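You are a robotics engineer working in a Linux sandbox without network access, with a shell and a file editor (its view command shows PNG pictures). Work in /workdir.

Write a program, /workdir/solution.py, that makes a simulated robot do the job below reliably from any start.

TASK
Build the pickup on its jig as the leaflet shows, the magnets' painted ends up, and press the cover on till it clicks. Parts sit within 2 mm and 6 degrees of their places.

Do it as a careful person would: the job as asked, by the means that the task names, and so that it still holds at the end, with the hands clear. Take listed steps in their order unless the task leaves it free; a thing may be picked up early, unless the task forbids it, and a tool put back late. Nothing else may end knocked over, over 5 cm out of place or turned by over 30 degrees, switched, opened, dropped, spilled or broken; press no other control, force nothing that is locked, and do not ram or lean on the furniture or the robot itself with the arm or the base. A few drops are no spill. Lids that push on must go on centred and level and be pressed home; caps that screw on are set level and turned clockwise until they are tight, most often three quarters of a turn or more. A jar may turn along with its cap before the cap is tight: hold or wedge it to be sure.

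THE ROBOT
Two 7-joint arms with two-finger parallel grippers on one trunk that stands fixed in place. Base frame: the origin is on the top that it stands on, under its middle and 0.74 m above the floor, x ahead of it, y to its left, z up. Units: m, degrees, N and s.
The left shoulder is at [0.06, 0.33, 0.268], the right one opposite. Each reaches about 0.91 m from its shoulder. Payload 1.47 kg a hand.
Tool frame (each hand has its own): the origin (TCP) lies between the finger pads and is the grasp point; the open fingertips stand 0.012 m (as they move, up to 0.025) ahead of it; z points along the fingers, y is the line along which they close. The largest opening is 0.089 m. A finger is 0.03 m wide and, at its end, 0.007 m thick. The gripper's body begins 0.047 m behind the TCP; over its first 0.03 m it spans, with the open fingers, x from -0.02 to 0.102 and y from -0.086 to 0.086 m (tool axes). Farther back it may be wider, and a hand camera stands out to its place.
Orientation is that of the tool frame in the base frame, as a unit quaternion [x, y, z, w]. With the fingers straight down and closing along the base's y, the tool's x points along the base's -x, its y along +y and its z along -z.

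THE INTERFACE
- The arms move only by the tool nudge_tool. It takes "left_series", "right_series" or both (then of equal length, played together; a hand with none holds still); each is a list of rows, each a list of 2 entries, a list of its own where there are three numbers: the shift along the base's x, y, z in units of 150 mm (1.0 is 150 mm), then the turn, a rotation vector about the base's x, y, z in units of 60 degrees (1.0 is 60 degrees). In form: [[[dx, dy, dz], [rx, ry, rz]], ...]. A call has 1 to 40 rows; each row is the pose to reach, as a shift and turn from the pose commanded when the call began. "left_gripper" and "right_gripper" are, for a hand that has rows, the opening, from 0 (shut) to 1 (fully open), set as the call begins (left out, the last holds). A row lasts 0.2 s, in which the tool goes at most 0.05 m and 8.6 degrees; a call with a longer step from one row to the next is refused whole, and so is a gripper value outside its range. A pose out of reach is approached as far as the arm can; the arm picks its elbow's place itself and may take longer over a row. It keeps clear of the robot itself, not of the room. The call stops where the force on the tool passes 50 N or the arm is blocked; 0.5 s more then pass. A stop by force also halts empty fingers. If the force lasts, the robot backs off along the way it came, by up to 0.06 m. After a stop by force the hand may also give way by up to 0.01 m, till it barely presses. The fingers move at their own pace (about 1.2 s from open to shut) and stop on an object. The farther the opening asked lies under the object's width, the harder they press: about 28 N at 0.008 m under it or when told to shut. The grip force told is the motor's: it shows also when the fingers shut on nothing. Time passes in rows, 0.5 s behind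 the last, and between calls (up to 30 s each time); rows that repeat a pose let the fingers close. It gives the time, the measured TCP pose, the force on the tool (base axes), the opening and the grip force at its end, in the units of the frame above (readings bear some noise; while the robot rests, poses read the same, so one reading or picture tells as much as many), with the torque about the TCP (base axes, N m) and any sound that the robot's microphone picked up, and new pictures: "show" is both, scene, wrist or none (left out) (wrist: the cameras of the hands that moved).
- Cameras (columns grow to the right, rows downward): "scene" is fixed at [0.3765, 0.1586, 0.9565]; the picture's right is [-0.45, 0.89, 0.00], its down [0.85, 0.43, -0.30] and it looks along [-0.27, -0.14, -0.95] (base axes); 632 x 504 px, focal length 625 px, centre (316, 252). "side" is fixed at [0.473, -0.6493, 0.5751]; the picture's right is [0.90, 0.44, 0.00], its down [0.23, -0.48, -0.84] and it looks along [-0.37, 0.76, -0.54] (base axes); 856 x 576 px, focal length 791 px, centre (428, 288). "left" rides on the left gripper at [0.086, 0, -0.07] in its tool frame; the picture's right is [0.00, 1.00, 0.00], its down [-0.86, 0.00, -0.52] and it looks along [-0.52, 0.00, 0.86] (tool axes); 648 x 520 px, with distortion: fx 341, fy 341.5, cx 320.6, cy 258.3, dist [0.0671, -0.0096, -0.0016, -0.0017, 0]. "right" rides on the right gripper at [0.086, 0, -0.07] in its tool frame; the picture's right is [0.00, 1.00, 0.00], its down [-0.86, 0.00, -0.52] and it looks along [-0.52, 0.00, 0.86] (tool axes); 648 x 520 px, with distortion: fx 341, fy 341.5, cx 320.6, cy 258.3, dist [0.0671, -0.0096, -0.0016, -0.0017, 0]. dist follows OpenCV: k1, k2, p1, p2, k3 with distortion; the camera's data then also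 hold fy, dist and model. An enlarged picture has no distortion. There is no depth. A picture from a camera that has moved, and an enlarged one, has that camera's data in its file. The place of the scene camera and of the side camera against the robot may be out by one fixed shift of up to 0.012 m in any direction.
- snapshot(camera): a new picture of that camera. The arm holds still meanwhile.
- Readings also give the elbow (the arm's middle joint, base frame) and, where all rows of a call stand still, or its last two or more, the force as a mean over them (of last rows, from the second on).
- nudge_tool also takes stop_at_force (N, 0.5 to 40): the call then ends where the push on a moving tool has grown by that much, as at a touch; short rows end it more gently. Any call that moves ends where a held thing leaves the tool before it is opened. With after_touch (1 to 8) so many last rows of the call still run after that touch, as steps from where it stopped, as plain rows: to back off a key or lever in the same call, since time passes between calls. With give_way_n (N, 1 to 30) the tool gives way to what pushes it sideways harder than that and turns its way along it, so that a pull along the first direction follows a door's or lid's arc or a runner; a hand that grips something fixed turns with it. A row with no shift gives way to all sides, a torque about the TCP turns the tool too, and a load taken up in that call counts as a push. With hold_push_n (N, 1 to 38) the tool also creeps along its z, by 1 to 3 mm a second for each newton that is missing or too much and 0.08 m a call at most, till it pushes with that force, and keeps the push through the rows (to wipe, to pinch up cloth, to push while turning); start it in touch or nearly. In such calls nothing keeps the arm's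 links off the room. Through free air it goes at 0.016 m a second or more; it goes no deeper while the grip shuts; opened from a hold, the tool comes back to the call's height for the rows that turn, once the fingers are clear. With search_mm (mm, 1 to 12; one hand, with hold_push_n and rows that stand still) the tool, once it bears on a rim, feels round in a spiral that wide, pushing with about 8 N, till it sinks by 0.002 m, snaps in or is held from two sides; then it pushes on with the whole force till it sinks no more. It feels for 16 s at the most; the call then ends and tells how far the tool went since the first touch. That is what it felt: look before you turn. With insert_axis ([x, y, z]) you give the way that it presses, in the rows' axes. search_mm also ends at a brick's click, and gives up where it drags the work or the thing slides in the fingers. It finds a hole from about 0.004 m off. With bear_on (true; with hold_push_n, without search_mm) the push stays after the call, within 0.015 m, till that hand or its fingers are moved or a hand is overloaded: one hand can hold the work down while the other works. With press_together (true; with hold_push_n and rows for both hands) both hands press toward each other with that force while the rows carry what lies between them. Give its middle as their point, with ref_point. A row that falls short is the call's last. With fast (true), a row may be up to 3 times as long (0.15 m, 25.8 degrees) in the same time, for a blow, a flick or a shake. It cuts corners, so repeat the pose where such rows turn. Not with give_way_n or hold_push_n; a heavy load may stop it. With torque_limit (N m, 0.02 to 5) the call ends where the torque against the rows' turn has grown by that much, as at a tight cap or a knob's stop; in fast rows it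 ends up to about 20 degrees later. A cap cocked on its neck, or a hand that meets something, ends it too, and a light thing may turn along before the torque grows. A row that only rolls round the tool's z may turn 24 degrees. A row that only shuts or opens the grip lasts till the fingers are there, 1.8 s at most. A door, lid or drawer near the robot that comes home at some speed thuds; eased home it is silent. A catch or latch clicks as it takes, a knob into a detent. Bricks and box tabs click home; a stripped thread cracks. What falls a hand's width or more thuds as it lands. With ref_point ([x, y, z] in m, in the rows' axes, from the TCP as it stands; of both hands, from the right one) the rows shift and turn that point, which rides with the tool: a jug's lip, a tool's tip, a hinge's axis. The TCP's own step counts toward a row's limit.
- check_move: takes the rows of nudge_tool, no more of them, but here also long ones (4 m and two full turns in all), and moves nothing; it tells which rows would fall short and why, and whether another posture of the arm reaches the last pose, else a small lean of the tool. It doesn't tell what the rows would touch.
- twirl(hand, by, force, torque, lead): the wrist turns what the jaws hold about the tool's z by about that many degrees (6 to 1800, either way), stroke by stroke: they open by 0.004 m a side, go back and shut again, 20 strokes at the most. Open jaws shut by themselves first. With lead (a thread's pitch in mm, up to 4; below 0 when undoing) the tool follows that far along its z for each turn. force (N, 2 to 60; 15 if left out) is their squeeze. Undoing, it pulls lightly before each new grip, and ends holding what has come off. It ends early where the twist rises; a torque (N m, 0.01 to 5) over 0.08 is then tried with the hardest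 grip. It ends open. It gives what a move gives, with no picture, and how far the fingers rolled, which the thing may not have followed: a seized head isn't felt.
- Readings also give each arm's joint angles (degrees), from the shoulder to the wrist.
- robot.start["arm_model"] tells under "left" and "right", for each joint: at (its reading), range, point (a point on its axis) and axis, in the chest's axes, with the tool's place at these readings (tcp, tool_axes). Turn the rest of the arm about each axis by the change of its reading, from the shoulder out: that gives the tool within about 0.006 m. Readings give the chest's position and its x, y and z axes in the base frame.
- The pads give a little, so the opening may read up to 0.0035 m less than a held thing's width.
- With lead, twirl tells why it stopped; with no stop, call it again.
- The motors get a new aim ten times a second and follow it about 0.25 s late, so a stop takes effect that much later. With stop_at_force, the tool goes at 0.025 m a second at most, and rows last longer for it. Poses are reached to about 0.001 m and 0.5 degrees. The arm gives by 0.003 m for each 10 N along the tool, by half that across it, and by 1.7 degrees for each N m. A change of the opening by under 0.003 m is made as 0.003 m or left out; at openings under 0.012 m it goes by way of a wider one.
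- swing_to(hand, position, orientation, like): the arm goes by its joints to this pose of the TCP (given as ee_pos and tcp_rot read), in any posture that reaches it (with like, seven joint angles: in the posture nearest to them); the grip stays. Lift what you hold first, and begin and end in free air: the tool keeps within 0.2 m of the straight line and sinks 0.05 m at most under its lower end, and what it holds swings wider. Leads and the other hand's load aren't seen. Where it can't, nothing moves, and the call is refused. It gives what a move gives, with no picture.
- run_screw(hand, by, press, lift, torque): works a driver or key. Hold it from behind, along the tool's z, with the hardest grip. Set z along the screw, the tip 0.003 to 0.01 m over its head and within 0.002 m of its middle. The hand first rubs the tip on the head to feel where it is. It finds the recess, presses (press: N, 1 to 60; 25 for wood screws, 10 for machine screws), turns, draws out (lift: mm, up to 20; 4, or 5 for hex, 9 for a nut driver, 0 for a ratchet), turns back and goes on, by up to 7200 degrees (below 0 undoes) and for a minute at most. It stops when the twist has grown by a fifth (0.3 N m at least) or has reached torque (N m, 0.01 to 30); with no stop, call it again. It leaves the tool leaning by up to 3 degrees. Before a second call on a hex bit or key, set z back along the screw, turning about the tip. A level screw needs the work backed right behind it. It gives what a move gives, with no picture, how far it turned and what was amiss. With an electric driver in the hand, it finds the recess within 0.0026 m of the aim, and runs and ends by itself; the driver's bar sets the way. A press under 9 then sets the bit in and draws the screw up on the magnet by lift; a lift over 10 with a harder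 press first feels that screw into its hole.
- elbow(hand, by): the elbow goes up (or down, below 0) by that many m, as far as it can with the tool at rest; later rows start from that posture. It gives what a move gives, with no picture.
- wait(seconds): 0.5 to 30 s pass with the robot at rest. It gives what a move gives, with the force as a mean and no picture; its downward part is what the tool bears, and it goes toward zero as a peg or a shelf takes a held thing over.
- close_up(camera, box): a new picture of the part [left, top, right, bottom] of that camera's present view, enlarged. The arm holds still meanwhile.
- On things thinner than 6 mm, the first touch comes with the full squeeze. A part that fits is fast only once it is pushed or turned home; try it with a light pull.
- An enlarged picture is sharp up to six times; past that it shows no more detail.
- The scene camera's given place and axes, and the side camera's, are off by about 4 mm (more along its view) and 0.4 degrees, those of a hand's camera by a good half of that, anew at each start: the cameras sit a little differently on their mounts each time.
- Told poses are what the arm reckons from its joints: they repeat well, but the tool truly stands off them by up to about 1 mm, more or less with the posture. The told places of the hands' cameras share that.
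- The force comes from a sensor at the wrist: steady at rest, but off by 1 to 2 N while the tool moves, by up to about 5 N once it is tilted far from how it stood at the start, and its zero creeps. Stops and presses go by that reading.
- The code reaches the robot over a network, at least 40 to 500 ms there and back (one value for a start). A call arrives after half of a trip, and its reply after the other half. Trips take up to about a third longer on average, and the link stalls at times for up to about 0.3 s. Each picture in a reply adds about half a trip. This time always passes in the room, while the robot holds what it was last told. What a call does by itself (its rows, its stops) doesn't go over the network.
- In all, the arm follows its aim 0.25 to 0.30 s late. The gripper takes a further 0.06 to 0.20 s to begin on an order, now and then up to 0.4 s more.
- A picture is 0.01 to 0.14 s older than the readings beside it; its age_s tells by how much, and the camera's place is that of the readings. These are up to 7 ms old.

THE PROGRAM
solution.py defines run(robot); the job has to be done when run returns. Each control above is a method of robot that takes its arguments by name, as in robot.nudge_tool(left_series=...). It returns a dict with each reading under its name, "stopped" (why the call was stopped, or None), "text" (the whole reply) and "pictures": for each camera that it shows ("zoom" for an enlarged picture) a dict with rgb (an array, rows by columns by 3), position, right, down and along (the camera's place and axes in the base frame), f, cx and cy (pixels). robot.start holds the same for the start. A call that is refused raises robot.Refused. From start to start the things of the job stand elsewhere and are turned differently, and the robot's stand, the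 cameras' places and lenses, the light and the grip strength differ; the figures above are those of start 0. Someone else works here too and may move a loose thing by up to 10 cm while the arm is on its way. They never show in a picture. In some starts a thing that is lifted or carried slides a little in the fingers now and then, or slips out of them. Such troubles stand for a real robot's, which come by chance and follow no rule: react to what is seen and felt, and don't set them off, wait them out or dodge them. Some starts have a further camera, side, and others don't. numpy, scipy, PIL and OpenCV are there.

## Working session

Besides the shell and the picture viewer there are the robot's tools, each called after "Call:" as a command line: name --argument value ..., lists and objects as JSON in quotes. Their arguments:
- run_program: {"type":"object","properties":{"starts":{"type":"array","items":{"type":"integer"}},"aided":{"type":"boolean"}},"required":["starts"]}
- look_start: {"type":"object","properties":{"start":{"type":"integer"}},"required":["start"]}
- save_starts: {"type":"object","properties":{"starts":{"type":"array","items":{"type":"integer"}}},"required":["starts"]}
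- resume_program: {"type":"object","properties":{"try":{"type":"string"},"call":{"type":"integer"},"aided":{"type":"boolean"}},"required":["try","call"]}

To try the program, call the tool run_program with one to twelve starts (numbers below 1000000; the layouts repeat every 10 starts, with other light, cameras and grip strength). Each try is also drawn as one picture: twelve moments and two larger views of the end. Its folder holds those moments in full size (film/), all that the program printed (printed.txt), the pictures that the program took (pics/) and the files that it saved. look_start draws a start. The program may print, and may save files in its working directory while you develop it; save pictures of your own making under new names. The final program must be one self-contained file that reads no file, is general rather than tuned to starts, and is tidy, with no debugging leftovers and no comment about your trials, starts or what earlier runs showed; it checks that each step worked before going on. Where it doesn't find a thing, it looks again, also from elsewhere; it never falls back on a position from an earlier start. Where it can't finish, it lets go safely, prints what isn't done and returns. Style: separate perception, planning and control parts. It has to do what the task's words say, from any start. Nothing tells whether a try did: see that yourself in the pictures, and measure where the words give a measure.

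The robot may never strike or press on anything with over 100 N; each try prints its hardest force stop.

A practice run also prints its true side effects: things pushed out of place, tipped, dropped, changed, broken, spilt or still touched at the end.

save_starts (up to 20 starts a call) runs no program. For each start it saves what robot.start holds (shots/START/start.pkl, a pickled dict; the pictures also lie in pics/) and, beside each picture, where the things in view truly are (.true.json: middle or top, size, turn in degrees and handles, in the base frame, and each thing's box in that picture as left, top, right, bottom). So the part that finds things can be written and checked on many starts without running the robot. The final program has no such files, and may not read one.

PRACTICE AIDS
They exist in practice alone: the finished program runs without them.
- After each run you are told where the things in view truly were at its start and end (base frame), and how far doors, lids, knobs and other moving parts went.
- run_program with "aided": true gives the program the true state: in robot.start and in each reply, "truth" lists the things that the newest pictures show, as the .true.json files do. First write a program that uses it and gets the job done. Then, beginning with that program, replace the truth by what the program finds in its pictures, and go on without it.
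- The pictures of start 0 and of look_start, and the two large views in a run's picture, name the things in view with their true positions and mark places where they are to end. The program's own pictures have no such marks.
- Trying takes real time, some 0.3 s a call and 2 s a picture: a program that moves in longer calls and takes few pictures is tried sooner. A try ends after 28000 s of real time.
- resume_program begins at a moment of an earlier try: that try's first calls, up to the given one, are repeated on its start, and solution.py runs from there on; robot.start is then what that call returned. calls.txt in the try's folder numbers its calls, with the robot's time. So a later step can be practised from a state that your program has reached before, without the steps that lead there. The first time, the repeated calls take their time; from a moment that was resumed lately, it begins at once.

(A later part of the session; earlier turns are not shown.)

```bash
cd /workdir && cat src/e_plan.py
```

```text
# ======================================================================================
# Planning: which hand takes a thing, how, in which posture and by which way
# ======================================================================================

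TRUNK = [Solid(circle(46), 0, 92), Solid(rectangle(186, 50, x=-22), 92, 112),
         Solid(circle(20), 0, 700, rigid((-15, 0, 110), spin("y", -14))), Solid(rectangle(115, 120, x=-122), 780, 880)]
ARM_FEET = [Solid(circle(62, 60, y), 0, 12) for y in (-330, 330)]
# What the cameras don't look at stays out of bounds: the room beyond the bench, and the neighbours' places.
OUT_OF_BOUNDS = [Solid(rectangle(400, 3000, x=x), 0, 2000) for x in (-460, 810)]
OUT_OF_BOUNDS += [Solid(rectangle(3000, 800, y=y), 0, 300) for y in (-1060, 1060)]
OUT_OF_BOUNDS += [Solid(rectangle(3000, 400, y=y), 0, 2000) for y in (-1080, 1080)]
UNSEEN_ROWS = [Solid(rectangle(600, 3000, x=x), 0, 280) for x in (-400, 620)]  # where tall things may stand
PARKED = np.array([90.0, -30, 0, 40, 0, 110, 0])
AWKWARD_COST = 160.0  # above which a grasp is worth a closer look, or making room for
DETOUR_COST = 1000.0  # of a grasp that only serves to set a part down somewhere else
SWING_COST = 120.0  # of carrying a part high, by the joints, in place of straight and low
TRAVEL_FLOOR = 56.0  # no part of a hand that goes by the joints comes lower
LOW_FLOOR, SKIM = 17.0, 9.0  # a part that is carried low keeps so far over this height, and over all that is higher


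def back_row(jig, leaflet):
    """Whatever may stand along the back of the table, and wherever the leaflet may stand if it was not seen."""
    stand = LEAFLET.solids[0]
    unseen = [] if leaflet else [Solid(stand.outline, -400, 400, jig.pose @ rigid((0, 165, 0)) @ stand.pose)]
    return [Solid(rectangle(3000, 600, y=650), 0, 300, jig.pose)] + unseen


def is_tall(solid):
    return solid.high > 60


def other_hand(hand):
    return HANDS[1 - HANDS.index(hand)]


@cache
def finger_points(width, opening):
    """Points that fill the room that the fingertips take up as they close from an opening to a width."""
    across = np.linspace(width / 2, opening / 2 + 7, 4)
    blades = list(itertools.product(np.linspace(-15, 15, 11), across, (0, -6, -12, -19, -26)))
    bosses = list(itertools.product((-8, -3, 3, 8), [opening / 2 + 13], (-8, -14, -20, -26)))
    points = np.array(blades + bosses) + [0, 0, tip_reach(width)]
    return np.vstack([points, points * [1, -1, 1]])


def shortfall(value, wanted):
    return np.maximum(wanted - value, 0)


def spheres_apart(centres, radii, other_centres, other_radii):
    """The least gap between two sets of spheres, for each of a stack."""
    squares = ((centres ** 2).sum(2)[:, :, None] + (other_centres ** 2).sum(2)[:, None]
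               - 2 * centres @ other_centres.transpose(0, 2, 1))
    return (np.sqrt(np.maximum(squares, 0)) - radii[:, None] - other_radii).min((1, 2))


def between(start, goal, step):
    """Postures on the straight way from one to another."""
    return np.linspace(start, goal, int(np.abs(goal - start).max() / step) + 2)


def load_spheres(shape, grip, width):
    """Spheres, in the tool frame, that mark out a hand, its fingertips and the part between them."""
    tips = list(itertools.product((-15, 0, 15), (-width / 2 - 7, width / 2 + 7), tip_reach(width) - np.array([0, 15])))
    points = np.vstack([tips, carried(grip, shape.edges[::len(shape.edges) // 60 + 1, 0])])
    return np.vstack([hand_spheres(width), np.c_[points, np.zeros(len(points))]])


def bowed(start, goal, bow, long_way):
    """Tool poses on a bow from one pose to another, turning about the upright the short or the long way round."""
    turn, chord = goal[:3, :3] @ start[:3, :3].T, gap(start, goal)[:3]
    yaw = wrapped(2 * heading(Rotation.from_matrix(turn).as_quat()[[3, 2]]))
    tip = untwist(rigid(R=spin("z", -yaw) @ turn))
    yaw -= np.copysign(360, yaw) * long_way
    count = int(max(np.linalg.norm(chord) * (1 + 2 * abs(bow)) / 16, np.hypot(yaw, np.linalg.norm(tip)) / 6)) + 2
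    return np.array([rigid(start[:3, 3] + t * chord + 4 * t * (1 - t) * bow * np.cross(UP, chord),
                           spin("z", t * yaw) @ twist(t * tip)[:3, :3] @ start[:3, :3])
                     for t in np.linspace(0, 1, count)])


def skimming(way, load, room):
    """The poses of a way, each at the height at which a load just passes over what lies there."""
    centres, radii = np.array([carried(pose, load[:, :3]) for pose in way]), load[:, 3]
    floor = np.full(centres.shape[:2], LOW_FLOOR)
    for solid in room:
        heights = solid.corners[:, 2]
        if heights.max() > LOW_FLOOR and not is_tall(solid):
            over = solid.distance(centres * [1, 1, 0] + UP * heights.mean()) < radii + 12
            floor[over] = np.maximum(floor[over], heights.max())
    rises = (floor + SKIM + radii - centres[..., 2]).max(1)
    rises[[0, -1]] = np.maximum(rises[[0, -1]], 0)
    rows = np.arange(len(way))
    levels = (way[:, 2, 3] + rises - 8 * np.maximum(np.abs(rows - rows[:, None]) - 1, 0)).max(1)
    return [raised(pose, level - pose[2, 3]) for pose, level in zip(way, levels)]


def restings(thing):
    """Ways of setting a thing on the table at its place: the pose to let it go in, the pose it settles in, and a cost.

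    A long part that has fallen over is turned so far that it falls upright.
    """
    def lowered(pose):
        return raised(pose, -Thing(thing.shape, pose).corners[:, 2].min())

    level = flat(*thing.middle[:2], 0, heading(thing.pose[:3, 0]))
    if not thing.lies:
        return [(level, level, 0)] + [(lowered(thing.pose), level, 60)] * (thing.tilt > 3)
    turned = [level @ flat(0, 0, 0, turn) for turn in range(0, 360, 45)]
    if not thing.roll:
        return [(pose, pose, 0) for pose in (lowered(pose @ inverse(level) @ thing.pose) for pose in turned)]
    tips = [(rigid(R=spin("x", np.copysign(roll, thing.roll))), cost) for roll, cost in ((28, 28), (38, 38), (48, 90))]
    if thing.roll == 180:
        tips = [(rigid((44 * end, 0, 0), spin("y", end * pitch)) @ rigid((-44 * end, 0, 0)), pitch - 40)
                for end in (1, -1) for pitch in (66, 74)]
    return [(lowered(thing.pose), lowered(thing.pose), 200)] + [(lowered(pose @ tip), pose, cost)
                                                                for pose in turned for tip, cost in tips]


def free_shifts(thing, room):
    """Short level shifts that take a thing away from, or at least along, what is beside it."""
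    points = thing.edges[:, 0]
    walls = [solid for solid in room + TRUNK + ARM_FEET if solid.corners[:, 2].max() > points[:, 2].min() + 3]
    return [shift for shift in (34 * level_direction(heading(thing.pose[:3, 1]) + turn) for turn in range(0, 360, 18))
            if all(wall.distance(points + share * shift).min() > min(wall.distance(points).min(), 0) - 3
                   for wall in walls for share in (0.3, 0.6, 0.9))]


@dataclass(eq=False)
class Option:
    """A pose in which a hand could do a piece of work, and the shift that takes it clear of the work."""
    hand: str
    tool: np.ndarray
    cost: float
    jaws: tuple = (40.0, 40.0)  # the openings between which the fingers move there
    way_out: tuple = (0, 0, 0)
    thing: Thing = None
    grasp: Grasp = None
    hover: np.ndarray = None  # the pose above it at which the hand is free to travel
    posture: np.ndarray = None  # the arm's, while it hovers
    way: list = None  # the poses by which a part is carried there straight and low
    stroke: np.ndarray = None  # the shift by which the fingertips push a part along from there

    @property
    def close(self):
        return shifted(self.tool, self.way_out)

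    @property
    def grip(self):
        """The thing's pose in the tool frame."""
        return inverse(self.tool) @ self.thing.pose


def viewpoints(centre, distance, yaws, mounts, slant=0.0):
    """Options for looking at a point past the fingers, best at some slant from straight above."""
    options = []
    for hand, yaw, lean in itertools.product(HANDS, yaws, (-16, -34, 2, -48, 14)):
        R = fingers_down(yaw, lean)
        eye = centre - distance * R @ spin("y", -16) @ UP
        options.append(Option(hand, rigid(eye - R @ mounts[hand][:3, 3], R), 1.5 * abs(abs(lean + 16) - slant)))
    return options


class Planner:
    """Ranks poses and postures by their distance from the robot itself, its limits and the room, and finds ways."""

    def __init__(self, start):
        self.arms = {hand: Arm(start, hand) for hand in HANDS}
        self.columns = np.vstack([arm.column for arm in self.arms.values()])
        self.chance = np.random.default_rng(0)
        self.shunned = []  # options that came to nothing
        self.refused = {hand: [] for hand in HANDS}  # postures by or to which the robot would not go

    def keep_off(self, centres, radii):
        """How far each of a stack of sets of spheres is from the arms' columns."""
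        return spheres_apart(centres, radii, self.columns[None, :, :3], self.columns[:, 3])

    def slanted(self, tool, shift, opening):
        """A shift upwards, slanted in the plane of the pads as far as the hand needs to get past the columns."""
        guard, across = guard_spheres(opening), tool[:3, 1]
        nearest = min(self.arms.values(), key=lambda arm: np.linalg.norm(arm.shoulder - tool[:3, 3]))
        outward = unit((tool[:3, 3] - nearest.shoulder) * [1, 1, 0])
        for slant in np.linspace(0, 0.6, 7):
            way = shift + slant * np.linalg.norm(shift) * (outward - across * (across @ outward))
            keep_off = self.keep_off(carried(tool, guard[:, :3]) + np.linspace(0, way, 8)[:, None], guard[:, 3])
            if keep_off.min() > min(keep_off[0] - 0.5, 8):
                break
        return way

    def hovering(self, tool, opening):
        """The pose above a tool pose at which the hand is free to travel."""
        spheres = np.vstack([hand_spheres(40.0), LOAD_SPHERE])
        rise = max(TRAVEL_FLOOR + 10 - (carried(tool, spheres[:, :3])[:, 2] - spheres[:, 3]).min(), 0)
        return shifted(tool, self.slanted(tool, UP * rise, opening))

    def hand_cost(self, tool, jaws, room):
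        """The cost of a tool pose's nearness to things; infinite if the hand would touch one."""
        tips, spheres = carried(tool, finger_points(*jaws)), hand_spheres(jaws[1])
        centres, radii = carried(tool, spheres[:, :3]), spheres[:, 3]
        guard = guard_spheres(jaws[1])
        keep_off = self.keep_off(carried(tool, guard[None, :, :3]), guard[:, 3])[0]
        if keep_off < 1.5 or tips[:, 2].min() < 0.2:
            return np.inf
        finger_room, hand_room = 99.0, (centres[:, 2] - radii).min()
        for solid in room + TRUNK:
            distance = solid.distance(tool[:3, 3])
            if distance < 70:
                finger_room = min(finger_room, solid.distance(tips).min())
            if distance < 200:
                hand_room = min(hand_room, (solid.distance(centres) - radii).min())
            if finger_room < 0.2 or hand_room < 0:
                return np.inf
        return 1.5 * shortfall(finger_room, 5) ** 2 + 2 * shortfall(hand_room, 15) + 0.6 * shortfall(keep_off, 13) ** 2

    def robot_room(self, hand, centres, radii, link, idle):
        """How near each of a stack of arms comes to itself, to the other arm in the posture idle, and to the trunk."""
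        own = np.min([spheres_apart(centres[:, link == k], radii[link == k], centres[:, link <= k - 3],
                                    radii[link <= k - 3])
                      for k in (5, 6, 7)], 0)
        centres, radii = centres[:, link >= 3], radii[link >= 3]
        other = spheres_apart(centres, radii, *self.arms[other_hand(hand)].spheres(idle, 40.0)[:2])
        trunk = np.min([(solid.distance(centres) - radii).min(1) for solid in TRUNK], 0)
        return np.column_stack([own, other, trunk])

    def posture_costs(self, hand, postures, opening, room):
        arm = self.arms[hand]
        centres, radii, link = arm.spheres(postures, opening)
        robot = self.robot_room(hand, centres, radii, link, PARKED).min(1)
        centres, radii = centres[:, (link >= 2) & (link < 7)], radii[(link >= 2) & (link < 7)]
        lowest = (centres[..., 2] - radii).min(1)
        clear = np.min([lowest] + [(solid.distance(centres) - radii).min(1) - 16 * is_tall(solid)
                                   for solid in room if solid.high > lowest.min() - 50], 0)
        margin, shoulder, elbow, wrist = arm.margin(postures), postures[:, 1], postures[:, 3], np.abs(postures[:, 5])
        costs = (0.03 * shortfall(robot, 50) ** 2 + 0.04 * shortfall(clear, 50) ** 2 + 0.1 * shortfall(margin, 25) ** 2
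                 + 0.05 * shortfall(shoulder, -70) ** 2 + 0.05 * shortfall(elbow, 65) ** 2
                 + 0.05 * shortfall(wrist, 25) ** 2
                 + 0.04 * np.abs(postures[:, [2, 4]]).sum(1))
        return np.where((robot > 3) & (clear > 8) & (margin > 3) & (elbow > 32), costs, np.inf)

    def ranked(self, options, now, room):
        """Yields the options that the robot can take up, each with a posture, the cheaper ones first.

        now: the present posture of each arm; a long way from there counts against an option.
        """
        order, unknown = itertools.count(), 16  # what is put on an option's cost till its posture is known
        queue = [(option.cost + unknown, next(order), False, option) for option in options]
        heapq.heapify(queue)
        while queue:
            _, _, is_clear, option = heapq.heappop(queue)
            if option.posture is not None:
                yield from filter(None, [self.confirmed(option, room)])
            elif not is_clear:
                cost = option.cost + self.hand_cost(option.tool, option.jaws, room) + 40 * self.failures_like(option)
                if np.isfinite(cost):
                    heapq.heappush(queue, (cost + unknown, next(order), True, replace(option, cost=cost)))
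            else:
                for cost, posture in self.best_postures(option, now[option.hand], room):
                    heapq.heappush(queue, (cost, next(order), True, replace(option, cost=cost, posture=posture)))

    def confirmed(self, option, room):
        """An option with the pose and the posture in which the arm hovers above it; None if it can't go down from there."""
        opening = option.jaws[1]
        if option.thing and option.thing.corners[:, 2].min() < 3:
            option = replace(option, way_out=self.slanted(option.tool, option.thing.way_out, opening))
        hover = self.hovering(option.close, opening)
        postures = [self.arms[option.hand].follow(option.posture, pose) for pose in (option.tool, hover)]
        if any(posture is None for posture in postures):
            return None
        cost = (sum(self.hand_cost(pose, option.jaws, room)
                    for pose in [option.tool, *np.linspace(option.close, hover, 4)])
                + self.posture_costs(option.hand, np.array(postures), opening, room).sum())
        return replace(option, hover=hover, posture=postures[1]) if np.isfinite(cost) else None

    def failures_like(self, option):
        gaps = [gap(failed.tool, option.tool) for failed in self.shunned if failed.hand == option.hand]
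        return sum(np.linalg.norm(way[:3]) < 25 and np.linalg.norm(way[3:]) < 20 for way in gaps)

    def refusals_near(self, hand, postures):
        return sum((np.abs(postures - refused).max(1) < 12 for refused in self.refused[hand]), np.zeros(len(postures)))

    def best_postures(self, option, now, room):
        """Yields (cost, posture) for a few unlike postures that reach an option's pose."""
        postures = self.arms[option.hand].postures(option.tool, 6.0)
        if len(postures):
            way = np.abs(postures - now)
            costs = option.cost + 0.015 * way.sum(1) + 0.1 * shortfall(150, way[:, 0]) + 12 * (way.max(1) > 35)
            costs += self.posture_costs(option.hand, postures, option.jaws[1],
                                        room) + 30 * self.refusals_near(option.hand, postures)
            costs += sum(80 * (np.abs(postures - failed.posture).max(1) < 30)
                         for failed in self.shunned if failed.hand == option.hand)
            for _ in range(3):
                best = costs.argmin()
                if np.isfinite(costs[best]):
                    yield costs[best], postures[best]
                costs[np.abs(postures - postures[best]).max(1) < 40] = np.inf

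    def carrying(self, start, posture, options, load, room, ceiling=DETOUR_COST):
        """The cheapest of some options to which a hand can carry its load straight and low, with that way; or None."""
        options = [replace(option, cost=option.cost + self.hand_cost(option.tool, option.jaws, room)
                           + 40 * self.failures_like(option)
                           + 0.05 * np.linalg.norm(gap(start, option.tool)[3:])) for option in options]
        best = Option(None, None, ceiling)
        for option in sorted(options, key=lambda option: option.cost)[:8]:
            for bow, long_way in ((0, False), (0.15, False), (-0.15, False), (0, True), (0.35, False), (-0.35, False)):
                cost = option.cost + 80 * abs(bow) + 25 * long_way
                if cost + 15 < best.cost:
                    way = skimming(bowed(start, option.close, bow, long_way), load, room)
                    cost += self.way_cost(option, posture, way, room)
                    best = replace(option, cost=cost, way=way) if cost < best.cost else best
        return best if best.way else None

    def way_cost(self, option, posture, way, room):
        """The cost of the postures that an arm drifts through on a way to an option; infinite if it can't follow."""
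        postures = []
        for pose in way[:-1:2] + [way[-1], option.tool]:
            posture = self.arms[option.hand].follow(posture, pose)
            if posture is None:
                return np.inf
            postures.append(posture)
        leeway = self.leeway(option.hand, np.array(postures), option.jaws[1], room, PARKED)[:, :-1]
        costs = self.posture_costs(option.hand, np.array(postures), option.jaws[1], room)
        cost = costs[-1] + 0.3 * costs.max() + 8 * shortfall(self.arms[option.hand].margin(np.array(postures)).min(),
                                                             10)
        return cost if (leeway >= np.minimum(leeway[[0, -1]].min(0) - 2, 15)).all() else np.inf

    def elbow_room(self, points, solids):
        """How far some points are from some solids, and from where the robot's own parts hinder a hand."""
        return min(self.keep_off(points[None], np.full(len(points), 70.0))[0],
                   *(solid.distance(points).min() - 80 for solid in TRUNK),
                   *(solid.distance(points).min() for solid in solids))

    def resting_places(self, pick, grip, room):
        """Yields options for setting a held thing down: where it was, and on the bare table near there."""
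        def option(release, rest, cost):
            tool, jaws = raised(release, 1) @ inverse(grip), (pick.jaws[0],
                                                              max(pick.jaws[1], 50 * (pick.thing.roll == 180)))
            return Option(pick.hand, tool, cost, jaws, 22 * (-tool[:3, 2] if pick.thing.roll else UP), rest)

        yield option(pick.thing.pose, pick.thing, 400)
        for (release, rest, cost), distance, direction in itertools.product(restings(pick.thing),
                                                                            (30, 60, 90, 130, 170), range(0, 360, 30)):
            shift = distance * level_direction(direction)
            rest = Thing(pick.thing.shape, shifted(rest, shift))
            free = self.elbow_room(rest.corners, room)
            if free > 3:
                if rest.lies:
                    tool, wanted = next(rest.grasps())
                    cost += min(self.hand_cost(tool, wanted.jaws, room), 100)
                yield option(shifted(release, shift), rest, cost + distance / 5 + 3 * shortfall(free, 30))

    def pushes(self, thing, shift, ground, room):
        """Yields options for setting the shut fingertips down behind a thing, in order to push it along by a shift.

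        ground: what they may bear on besides the table, as it is too heavy to be dragged along.
        """
        ahead, points, shut = unit(shift), thing.edges[:, 0], (0.0, 0.0)
        rear = (points @ ahead)[np.abs((points - thing.middle) @ np.cross(UP, ahead)) < 16].min()
        floor = floor_under(thing.middle + ahead * (rear - 10 - thing.middle @ ahead), ground)
        if floor > points[:, 2].min() + 3:
            return
        spots = [(0, offset) for offset in (0, -10, 10)] + [(lean, 15 * np.sign(lean))
                                                            for lean in (-15, 15, -30, 30, -42, 42)]
        for turn, (lean, offset) in itertools.product((0, 90, 180, 270), spots):
            tool = grasp(np.r_[thing.middle[:2], floor + 1.5], 0.0, fingers_down(heading(ahead) + turn, lean),
                         offset).tool
            tips = carried(tool, finger_points(*shut))
            tool = shifted(tool, ahead * (rear - 5 - (tips @ ahead)[tips[:, 2] < points[:, 2].max() + 4].max()))
            cost = abs(offset) + leaning_cost(lean) + self.hand_cost(shifted(tool, shift), shut, room)
            yield from (Option(hand, tool, cost, shut, UP * 22, stroke=shift) for hand in HANDS if np.isfinite(cost))

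    def leeway(self, hand, postures, opening, room, idle):
        """For each posture: the room to the robot's own parts, to each tall thing, and to the floor of travel."""
        centres, radii, link = self.arms[hand].spheres(postures, opening, loaded=True)
        moving, guard = link >= 2, guard_spheres(opening)
        return np.column_stack([self.robot_room(hand, centres, radii, link, idle),
                                self.keep_off(self.arms[hand].on_tool(postures, guard[:, :3]), guard[:, 3]),
                                *[(solid.distance(centres[:, moving]) - radii[moving]).min(1)
                                  for solid in filter(is_tall, room)],
                                (centres[:, moving, 2] - radii[moving]).min(1) - TRAVEL_FLOOR])

    def route(self, hand, start, goal, opening, room, idle, berth):
        """Postures that lead from one to another by straight joint moves with a wide berth, or None."""
        ends = self.leeway(hand, np.array([start, goal]), opening, room, idle).min(0)
        wanted = np.minimum(ends - 2, berth * np.r_[25, 100, 35, np.full(len(ends) - 4, 25), 0])

        def clear_share(a, b):
            postures = between(a, b, 2.5)
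            clear = (self.leeway(hand, postures, opening, room, idle) >= wanted).all(1)
            for refused in self.refused[hand]:
                clear &= np.abs(postures - refused).max(1) >= min(15,
                                                                  0.7 * np.abs([start, goal] - refused).max(1).min())
            return 1.0 if clear.all() else max(clear.argmin() - 1, 0) / len(clear)

        path = [start, goal] if clear_share(start, goal) == 1 else self.explore(hand, start, goal, clear_share)
        if path is None:
            return None
        route = [start]
        while len(path) > 1:
            farthest = next(k for k in range(len(path) - 1, 0, -1) if k == 1 or clear_share(path[0], path[k]) == 1)
            route.append(path[farthest])
            path = path[farthest:]
        return [leg for a, b in zip(route, route[1:]) for leg in self.legs(hand, a, b)]

    def explore(self, hand, start, goal, clear_share):
        """Grows a tree of clear moves from either end until the two meet."""
        limits = self.arms[hand].limits + [8, -8]
        trees = [[[start]], [[goal]]]

        def grow(tree, towards):
            branch = min(tree, key=lambda path: np.abs(path[-1] - towards)[:6].sum())
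            share = clear_share(branch[-1], towards)
            tree.append(branch + [branch[-1] + share * (towards - branch[-1])])
            return tree[-1], share == 1

        for turn in range(300):
            centre = start + self.chance.random() * (goal - start)
            sample = np.clip(centre + self.chance.normal(0, 20 + turn / 4, 7), *limits.T)
            ours, _ = grow(trees[turn % 2], sample)
            theirs, met = grow(trees[1 - turn % 2], ours[-1])
            if met:
                return (ours + theirs[-2::-1])[::-1 if turn % 2 else 1]
        return None

    def legs(self, hand, start, goal):
        """A joint move cut into pieces, in each of which the tool keeps near a straight line."""
        for count in range(1, 9):
            postures = np.linspace(start, goal, 2 * count + 1)
            points = self.arms[hand].frames(postures)[1][:, 7]
            bulge = np.linalg.norm(points[1::2] - (points[:-1:2] + points[2::2]) / 2, axis=1)
            if bulge.max() < 60 and np.abs(goal - start)[:6].max() < 90 * count:
                break
        return list(postures[2::2])
```

```bash
cd /workdir && cat src/g_job.py
```

```text
# ======================================================================================
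# The job
# ======================================================================================

@dataclass
class Hold:
    """A part in a hand."""
    pick: Option
    grip: np.ndarray  # the part's pose in the tool frame
    failures: int = 0


class Job:
    STATIONS = [(180, y, 480) for y in (-260, 0, 260, -500, 500)] + [(-100, y, 480) for y in (-150, 150)]
    STATIONS += [(x, y, 330) for x in (100, 280) for y in (-330, -110, 110, 330)]
    ATTEMPTS = 14  # at one step
    PATIENCE = 2  # the failures after which a held part is set down

    def __init__(self, robot):
        self.hands, self.planner, self.bench = Hands(robot), Planner(robot.start), Bench()
        self.eyes = Eyes(self.hands)
        self.behind = UNSEEN_ROWS
        self.hold = None
        self.astray = False  # whether a part has got away since the table was looked over
        self.rack_slid = False
        self.setting = None  # where a hand last went to set the present part in

    def run(self):
        try:
            for hand in HANDS:
                tool = self.hands.tool(hand)
                self.hands.move(hand, raised(tool, max(380 - tool[2, 3], 0)))
            for step in STEPS:
                self.build(step)
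        except (Trouble, Impasse) as trouble:
            print(f"Stopped: {trouble}. Not done: {', '.join(step.name for step in STEPS if step not in self.bench.built)}.")
        for tidy in [self.set_aside] + [lambda hand=hand: self.park(hand) for hand in HANDS]:
            try:
                tidy()
            except Trouble as trouble:
                print(f"While clearing away: {trouble}")

    def build(self, step):
        """Takes a step's part, sets it in and sees it home, going on from wherever a trouble leaves things."""
        clicks = self.hands.clicks
        for _ in range(self.ATTEMPTS):
            try:
                if self.hold and self.hold.failures >= self.PATIENCE:
                    self.set_aside()
                if self.hold or not (self.setting and self.is_home(step, clicks)):
                    if not self.hold:
                        self.pick(step)
                    self.place(step)
                    if not self.is_home(step, clicks):
                        raise Trouble("it is not in its place")
            except Trouble as trouble:
                print(f"{step.name}: {trouble}")
                if self.hold and self.still_holds():
                    self.hold.failures += 1
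                elif self.hold:
                    self.hold, self.astray = None, True
            else:
                self.bench.built.append(step)
                self.planner.shunned, self.setting = [], None
                return
        raise Impasse(f"gave up on the {step.name}")

    # ---------------------------------------------------------------------- getting about

    def room(self, *without):
        return self.bench.solids(*without) + self.behind + OUT_OF_BOUNDS

    def ranked(self, options, *without):
        return self.planner.ranked(options, self.hands.postures(), self.room(*without))

    def rise(self, hand):
        hover = self.planner.hovering(self.hands.aims[hand], self.hands.opening(hand))
        if hover[2, 3] > self.hands.aims[hand][2, 3] + 3:
            self.hands.move(hand, hover)

    def swing_round(self, hand, goal):
        """Takes an arm to a posture, by another way if the robot refuses one."""
        hands = self.hands
        self.rise(hand)
        for berth in (1.0, 1.0, 1.6, 0.5, 2.4, 1.0, 1.6, 0.5):
            task = hand, hands.posture(hand), goal, hands.opening(hand), self.room(), hands.posture(other_hand(hand))
            route = self.planner.route(*task, berth) or self.planner.route(*task, berth / 2)
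            if route and all(self.swing(hand, posture) for posture in route):
                return
            if not route or self.planner.refusals_near(hand, goal[None])[0] > 1:
                break
        self.planner.refused[hand].append(goal)
        raise Refusal(f"no clear way for the {hand} arm")

    def swing(self, hand, posture):
        """One leg of a route; tells whether the arm came to the posture."""
        try:
            self.hands.swing(hand, self.planner.arms[hand].tool(posture), posture)
        except Refusal:
            self.planner.refused[hand].append((self.hands.posture(hand) + posture) / 2)
            return False
        arrived = np.abs(self.hands.posture(hand) - posture).max() < 20
        self.planner.refused[hand] += [] if arrived else [posture]
        return arrived

    def park(self, hand):
        if np.abs(self.hands.posture(hand) - PARKED).max() > 20:
            self.swing_round(hand, PARKED)

    def is_at(self, option):
        """Whether a short straight move takes the hand to an option's pose."""
        posture, way = self.hands.posture(option.hand), gap(self.hands.tool(option.hand), option.hover)
        return np.abs(posture
                      - option.posture).max() < 25 and np.linalg.norm(way[:2]) < 25 and np.linalg.norm(way[3:]) < 20

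    def go_above(self, option):
        self.park(other_hand(option.hand))
        if not self.is_at(option):
            self.swing_round(option.hand, option.posture)
        if not (self.hold and self.hold.pick.hand == option.hand):
            self.eyes.true_up(option.hand)

    def go_above_best(self, options):
        """Takes a hand over the best of some options to which there is a way; gives that option, or None."""
        for option in itertools.islice(self.ranked(options), 4):
            with contextlib.suppress(Refusal):
                self.go_above(option)
                return option
        return None

    def hover(self, option, opening=None):
        self.go_above(option)
        self.rise(option.hand)
        self.hands.move(option.hand, option.hover, opening)

    def poise(self, options):
        """Brings the fingertips close over the best of some spots to press on; gives that option and the pose to command."""
        option = self.go_above_best(options)
        if not option:
            raise Trouble("no hand can get at it")
        self.planner.shunned.append(option)
        self.hands.move(option.hand, option.close, option.jaws[0])
        return option, self.hands.line_up(option.hand, option.tool, [UP * 20, UP * 18])

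    # ---------------------------------------------------------------------- looking

    def look_down_at(self, x, y, length, width, distance=480):
        centre = np.array([x, y, 0.0])
        option = self.go_above_best(viewpoints(centre, distance, (0, 180), self.eyes.mounts))
        return option and self.eyes.view(option.hand, centre + np.c_[rectangle(length, width), np.zeros(4)])

    def survey(self, *shapes):
        """Looks over the table; farther afield, and then from nearer by, as long as one of some shapes is missing."""
        bench, views = self.bench, []
        for count, (x, y, distance) in enumerate(self.STATIONS):
            views += filter(None, [self.look_down_at(x, y, 0.77 * distance, 0.96 * distance, distance)])
            if count < 2:
                continue
            for view in views:
                bench.search(FIXTURES, view)
            if bench.all(JIG) and self.behind is UNSEEN_ROWS:
                self.look_behind_jig()
            for view in views:
                bench.search(PARTS, view)
            while views:
                bench.review(views.pop())
            if bench.knows(*shapes):
                self.astray = False
                return
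        raise Impasse(f"the {next(shape.name for shape in shapes if not bench.knows(shape))} is nowhere to be seen")

    def look_behind_jig(self):
        jig = self.bench.one(JIG).pose
        view = self.look_down_at(*carried(jig, (0, 220, 0))[:2], 260, 600)
        leaflet = view and find_leaflet(view, jig)
        if leaflet and leaflet.support > 0.45:
            self.bench.swap([], [leaflet])
        self.behind = back_row(self.bench.one(JIG), self.bench.one(LEAFLET))

    # ---------------------------------------------------------------------- picking

    def placings(self, step, hand, grasp, grip):
        seat, way_out = raised(self.bench.seated(step).pose,
                               step.caught), UP * (self.bench.clear_lift(step) - step.caught)
        return [Option(hand, seat @ flat(0, 0, 0, turn) @ inverse(grip), 0.0, grasp.jaws, way_out)
                for turn in step.shape.turns]

    def takings(self, *things):
        """Yields the ways of taking one of some things, the cheaper ones first."""
        return heapq.merge(*[self.ranked([Option(hand, tool, g.cost, g.jaws, thing.way_out, thing, g)
                                          for tool, g in thing.grasps() for hand in HANDS], thing)
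                             for thing in things], key=lambda option: option.cost)

    def plan_pick(self, step, things):
        """The cheapest way of taking one of some things and setting it in; failing that, of taking one at all."""
        best, by_joints, worth_while = None, {}, np.inf
        for option in itertools.islice(self.takings(*things), 150):
            if option.cost > worth_while:
                break
            key, grip = (option.hand, option.grasp), option.grip
            placings = self.placings(step, *key, grip)
            if key not in by_joints:
                by_joints[key] = next(self.ranked(placings, option.thing), None)
            cost = by_joints[key].cost + SWING_COST if by_joints[key] else DETOUR_COST
            if by_joints[key] and option.cost + by_joints[key].cost < worth_while:
                load, room = load_spheres(step.shape, grip, option.grasp.width), self.room(option.thing)
                low = self.planner.carrying(option.close, option.posture, placings, load, room,
                                            min(cost, worth_while - option.cost + 15))
                cost, worth_while = low.cost if low else cost, worth_while - 2
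            if not best or option.cost + cost < best.cost:
                best = replace(option, cost=option.cost + cost)
                worth_while = min(worth_while, best.cost - 15)
        return best

    def follow_up(self, option, thing):
        """The same option for its thing as newly seen, if that still serves."""
        if thing.lies != option.thing.lies:
            return None
        tool = min((tool for tool, g in thing.grasps() if g is option.grasp),
                   key=lambda tool: np.linalg.norm(gap(tool, option.tool)[3:]))
        again = replace(option, tool=tool, thing=thing, way_out=thing.way_out)
        return self.planner.confirmed(again, self.room(thing)) if self.is_at(again) else None

    def look_closer(self, things):
        for thing in things:
            if option := self.go_above_best(viewpoints(thing.middle, 230, range(0, 360, 30), self.eyes.mounts)):
                self.bench.review(self.eyes.view_round(option.hand, thing.middle, 100))

    def close_in(self, option):
        """Brings a hand close over a thing, looking ever more closely; gives the option anew, or None if it is off."""
        bench, eyes = self.bench, self.eyes
        self.hover(option, option.jaws[1])
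        wide = eyes.view_round(option.hand, option.thing.middle, 100)
        bench.review(wide)
        thing = bench.nearest(option.thing.shape, option.thing.middle, 20)
        option = thing and self.follow_up(option, thing)
        if not option:
            return None
        self.hands.move(option.hand, option.hover)
        self.hands.move(option.hand, option.close)
        measured = bench.measure(thing, [eyes.view_round(option.hand, thing.middle, 52), wide])
        bench.swap([thing], [measured] if measured else [])
        return measured and self.follow_up(option, measured)

    def take_obstacle(self, things):
        """Closes a hand on one of some things that are in the way; gives the option taken, or None."""
        option = next(self.takings(*things), None)
        self.planner.shunned += [option] if option else []
        if option := option and self.close_in(option):
            self.astray = True
            self.seize(option)
        return option

    def clear_beside(self, step):
        """Sets aside another part that lies right by a step's part; tells whether it did."""
        option = self.take_obstacle(self.bench.beside(step))
        if option:
            self.hold.failures = self.PATIENCE
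            self.hands.move(option.hand, option.close, step=8.0)
            self.set_aside()
        return bool(option)

    def slide_rack(self, step):
        """Slides the rack, once, a little away from a step's part that lies right by it; tells whether it did."""
        rack, shift = self.bench.room_for(step, TRUNK + ARM_FEET)
        option = rack and not self.rack_slid and self.take_obstacle([rack])
        if not option:
            return False
        self.rack_slid = True
        try:
            self.hands.feel_towards(option.hand, shifted(self.hands.aims[option.hand], shift), 6)
        finally:
            self.bench.swap([], [replace(option.thing, pose=self.hands.tool(option.hand) @ self.hold.grip)])
            self.let_go(option)
        return True

    def plan_pushes(self, thing):
        """Yields options for pushing a thing, which cost the more the harder it will be to take it afterwards."""
        room = self.room()
        for shift in free_shifts(thing, room):
            pushes = list(self.planner.pushes(thing, shift, self.bench.all(JIG), room))
            costs = (taking.cost + 150 * strokes for strokes in (1, 2, 3) if pushes
                     for taking in self.takings(replace(thing, pose=shifted(thing.pose, 0.8 * strokes * shift))))
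            cost = next(costs, DETOUR_COST)
            yield from (replace(push, cost=push.cost + cost) for push in pushes)

    def push_out(self, thing):
        """Pushes a thing with the shut fingertips to where it is easier to take."""
        self.bench.swap([thing], [])
        option, aim = self.poise(list(self.plan_pushes(thing)))
        self.hands.feel_towards(option.hand, raised(aim, -5), 3)
        self.hands.sweep(option.hand, option.stroke, 4)
        self.hands.move(option.hand, shifted(self.hands.aims[option.hand], 30 * UP - 0.1 * option.stroke), step=10.0)

    def approach(self, step):
        """Chooses how to take a step's part and brings the hand close over it."""
        bench, shape = self.bench, step.shape
        for _ in range(3):
            if self.astray or not bench.knows(JIG, shape):
                self.survey(JIG, shape)
            option = self.plan_pick(step, bench.candidates(step))
            if not option or option.cost > AWKWARD_COST:
                self.look_closer(bench.candidates(step))
                option = self.plan_pick(step, bench.candidates(step)) or self.plan_pick(step, bench.all(shape))
            if (not option or option.cost > AWKWARD_COST) and (self.clear_beside(step) or self.slide_rack(step)):
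                continue
            if not option:
                self.astray = True
                for thing in bench.candidates(step)[:1]:
                    self.push_out(thing)
                raise Trouble("there was no way of taking it where it lay")
            self.planner.shunned.append(option)
            if option := self.close_in(option):
                return option
            self.planner.shunned.pop()
        raise Trouble("it could not be made out well enough to take it")

    def pick(self, step):
        option = self.approach(step)
        self.seize(option)
        self.hands.move(option.hand, option.close, step=8.0)

    def seize(self, option):
        """Brings the open fingers down round a thing and closes them."""
        hands, hand = self.hands, option.hand
        aim = hands.line_up(hand, option.tool, [0.85 * option.way_out])
        hands.feel_towards(hand, raised(aim, -option.grasp.sink), 4)
        if gap(option.tool, hands.tool(hand))[:3] @ unit(option.way_out) > 2:
            raise Trouble("the fingers met something on their way down")
        self.hold = Hold(option, option.grip)
        hands.set_opening(hand, 0)
        if not self.still_holds():
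            width = hands.opening(hand)
            self.let_go(option)
            raise Trouble(f"the fingers closed to {width:.1f} mm")
        self.hold.grip[[0, 2], 3] += carried(inverse(hands.tool(hand)), option.tool[:3, 3])[[0, 2]]
        self.bench.swap([option.thing], [])

    def still_holds(self):
        width = self.hold.pick.grasp.width
        return abs(self.hands.opening(self.hold.pick.hand) - width) < np.clip(0.1 * width, 1.2, 3)

    def let_go(self, option):
        """Opens the fingers and draws them out."""
        self.hold, hand, opening = None, option.hand, option.jaws[1]
        self.hands.set_opening(hand, opening)
        tool = self.hands.aims[hand]
        self.hands.move(hand, shifted(tool, self.planner.slanted(tool, 24 * unit(option.way_out), opening)), step=10.0)

    def carry(self, options):
        """Takes the held part over the best of some places, straight and low if the arm can; gives that option."""
        hands, pick = self.hands, self.hold.pick
        load = load_spheres(pick.thing.shape, self.hold.grip, pick.grasp.width)
        untried = options
        for _ in range(5):
            low = self.planner.carrying(hands.aims[pick.hand], hands.posture(pick.hand), untried, load, self.room())
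            if not low:
                break
            if hands.can_follow(pick.hand, low.way + [raised(low.tool, -4)]):
                hands.glide(pick.hand, low.way)
                return replace(low, hover=self.planner.hovering(low.close, low.jaws[1]),
                               posture=hands.posture(pick.hand))
            untried = [option for option in untried if option.tool is not low.tool]
        if option := self.go_above_best(untried or options):
            self.hover(option)
        return option

    def set_aside(self):
        """Sets a held part down, if it can where it is easier to take."""
        if not self.hold:
            return
        pick, grip = self.hold.pick, self.hold.grip
        option = self.carry(list(self.planner.resting_places(pick, grip, self.room())))
        if not option:
            self.hover(option := pick)
        self.hands.feel_towards(pick.hand, raised(self.hands.line_up(pick.hand, option.tool, [option.way_out]), -5), 4)
        self.bench.swap([], [option.thing])
        self.setting = None
        self.let_go(option)

    # ---------------------------------------------------------------------- placing

    def view_assembly(self, hand, step, surely=True):
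        """Looks at the assembly; gives the view and the jig's pose in it."""
        bench = self.bench
        part = Thing(step.shape, self.hands.tool(hand) @ self.hold.grip) if self.hold else bench.seated(step)
        base = bench.seated(STEPS[1]) if step.shape in MAGNETS and surely else bench.one(JIG)
        view = self.eyes.view(hand, np.vstack([base.corners, part.corners]))
        pose = bench.sight_assembly(view, self.hold and part, surely)
        if pose is None:
            raise Trouble("the jig is not where it was")
        return view, pose

    def seating(self, step, seat):
        """The tool pose that puts the held part on a seat with the least turn."""
        tool = self.hands.tool(self.hold.pick.hand)
        return min((seat @ flat(0, 0, 0, turn) @ inverse(self.hold.grip) for turn in step.shape.turns),
                   key=lambda pose: np.linalg.norm(gap(tool, pose)[3:]))

    def sight_held(self, step):
        """Measures the assembly and the held part in one picture; gives the tool pose that seats the part."""
        hand = self.hold.pick.hand
        (view, jig_pose), tool = self.view_assembly(hand, step), self.hands.tool(hand)
        held = find_held(step.shape, tool, self.hold.grip, view)
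        if held.support < 0.4 or not self.still_holds():
            raise Trouble("it can't be made out between the fingers")
        self.hold.grip = inverse(tool) @ held.pose
        seat = jig_pose @ step.seat
        if step.shape in MAGNETS:
            seat = slid(seat, carried(seat, UP * step.mouth), view.eye, step.seat[2, 3] + step.mouth)
        return self.seating(step, seat)

    def aim(self, step):
        """Holds the part just over the assembly till the pictures agree on where it has to go."""
        goal = self.seating(step, self.bench.seated(step).pose)
        for _ in range(3):
            self.hands.move(self.hold.pick.hand, raised(goal, self.bench.clear_lift(step)))
            goal, before = self.sight_held(step), goal
            way = gap(before, goal)
            if np.linalg.norm(way[:3]) < 2.5 and np.linalg.norm(way[3:]) < 2:
                break
        return goal

    def place(self, step):
        hand = self.hold.pick.hand
        if not self.bench.knows(JIG):
            self.survey(JIG)
        option = self.carry(self.placings(step, hand, self.hold.pick.grasp, self.hold.grip))
        if not option:
            self.set_aside()
            raise Trouble("it had to be set down for another grasp")
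        self.planner.shunned.append(option)
        self.setting = option
        self.view_assembly(hand, step, surely=False)
        for search in (False, True, True):
            lift = self.insert(step, self.aim(step), search)
            if not self.still_holds():
                raise Trouble("it left the fingers")
            if lift < step.caught + 1:
                self.planner.shunned.pop()
                return self.let_go(option)
            self.hands.move(hand, raised(self.hands.aims[hand], 6))
        raise Trouble(f"it stays {lift:.1f} mm above its seat")

    def insert(self, step, goal, search):
        """Lowers the held part on to its pins or into its hole by touch; gives the lift at which it stays."""
        hands, hand = self.hands, self.hold.pick.hand
        aim = hands.line_up(hand, goal, [UP * (step.mouth + 6), UP * (step.mouth + 4)], self.hold.grip)
        hands.feel_towards(hand, raised(aim, step.aim), 8 if step.shape is COVER else 4)
        lift = gap(goal, hands.tool(hand))[2]
        if lift < step.caught + 1:
            return lift
        if search or lift < step.mouth - 2:
            hands.feel_for_hole(hand, 6, 3)
            if step.shape in MAGNETS:
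                return gap(goal, hands.tool(hand))[2]
            way = gap(self.sight_held(step), hands.tool(hand))
            return way[2] if np.linalg.norm(way[:2]) < 4 and np.linalg.norm(way[3:]) < 4 else step.mouth
        if step.shape in MAGNETS:
            # It stands on the bobbin's top, which tells how far it sticks out of the fingers.
            tool = hands.tool(hand)
            pose, eye = tool @ self.hold.grip, (tool @ self.eyes.mounts[hand])[:3, 3]
            self.hold.grip = inverse(tool) @ slid(pose, pose[:3, 3], eye, pose[2, 3] + step.mouth - lift)
        return lift

    def views_of_seat(self, step):
        """Yields slanting views of a step's seat: from where the hand let go, from higher up, and from other sides."""
        if self.is_at(self.setting):
            yield self.view_assembly(self.setting.hand, step)
            self.hover(self.setting, 40)
            yield self.view_assembly(self.setting.hand, step, surely=False)
        for yaws in (range(0, 180, 30), range(180, 360, 30)):
            if option := self.go_above_best(viewpoints(self.bench.seated(step).middle, 200, yaws,
                                                       self.eyes.mounts, 30)):
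                self.hover(option, 40)
                yield self.view_assembly(option.hand, step, surely=False)

    def seen_lift(self, step):
        """How far a part is seen to stand above its seat; infinite if it is not seen there."""
        lifts = (self.bench.lift_of(step, *sighting) for sighting in self.views_of_seat(step))
        return next((lift for lift in lifts if lift is not None and -2.5 < lift < step.caught + 2), np.inf)

    def is_home(self, step, clicks):
        """Whether a part that was let go sits in its place, after a press on it where that is needed."""
        if not self.bench.knows(JIG):
            self.survey(JIG)
        lift = self.seen_lift(step)
        if step.shape is COVER and np.isfinite(lift):
            lift = self.press(step, (26, 32, 38), lambda: self.hands.clicks > clicks)
        elif 2.5 < lift < np.inf:
            felt = self.press(step, (6,))
            lift = felt if np.isfinite(self.seen_lift(step)) else np.inf
        self.astray |= abs(lift) > 2.5
        return abs(lift) <= 2.5

    def press(self, step, forces, done=lambda: False):
        """Presses a part down with the fingertips, ever harder till it is done; gives the lift at which it stays."""
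        hands, seat = self.hands, raised(self.bench.seated(step).pose, 1)
        option, aim = self.poise([Option(hand, seat @ touch.tool, touch.cost, (touch.width, touch.width), UP * 22)
                                  for touch in touches(step.shape) for hand in HANDS])
        hand = option.hand
        for force in forces:
            hands.feel_towards(hand, raised(aim, -8 - force / 2), force)
            lift = gap(option.tool, hands.tool(hand))[2] + 1
            hands.move(hand, raised(aim, lift + 4), step=10.0)
            if done():
                break
        hands.move(hand, raised(aim, 24), step=10.0)
        return lift


def run(robot):
    Job(robot).run()
```

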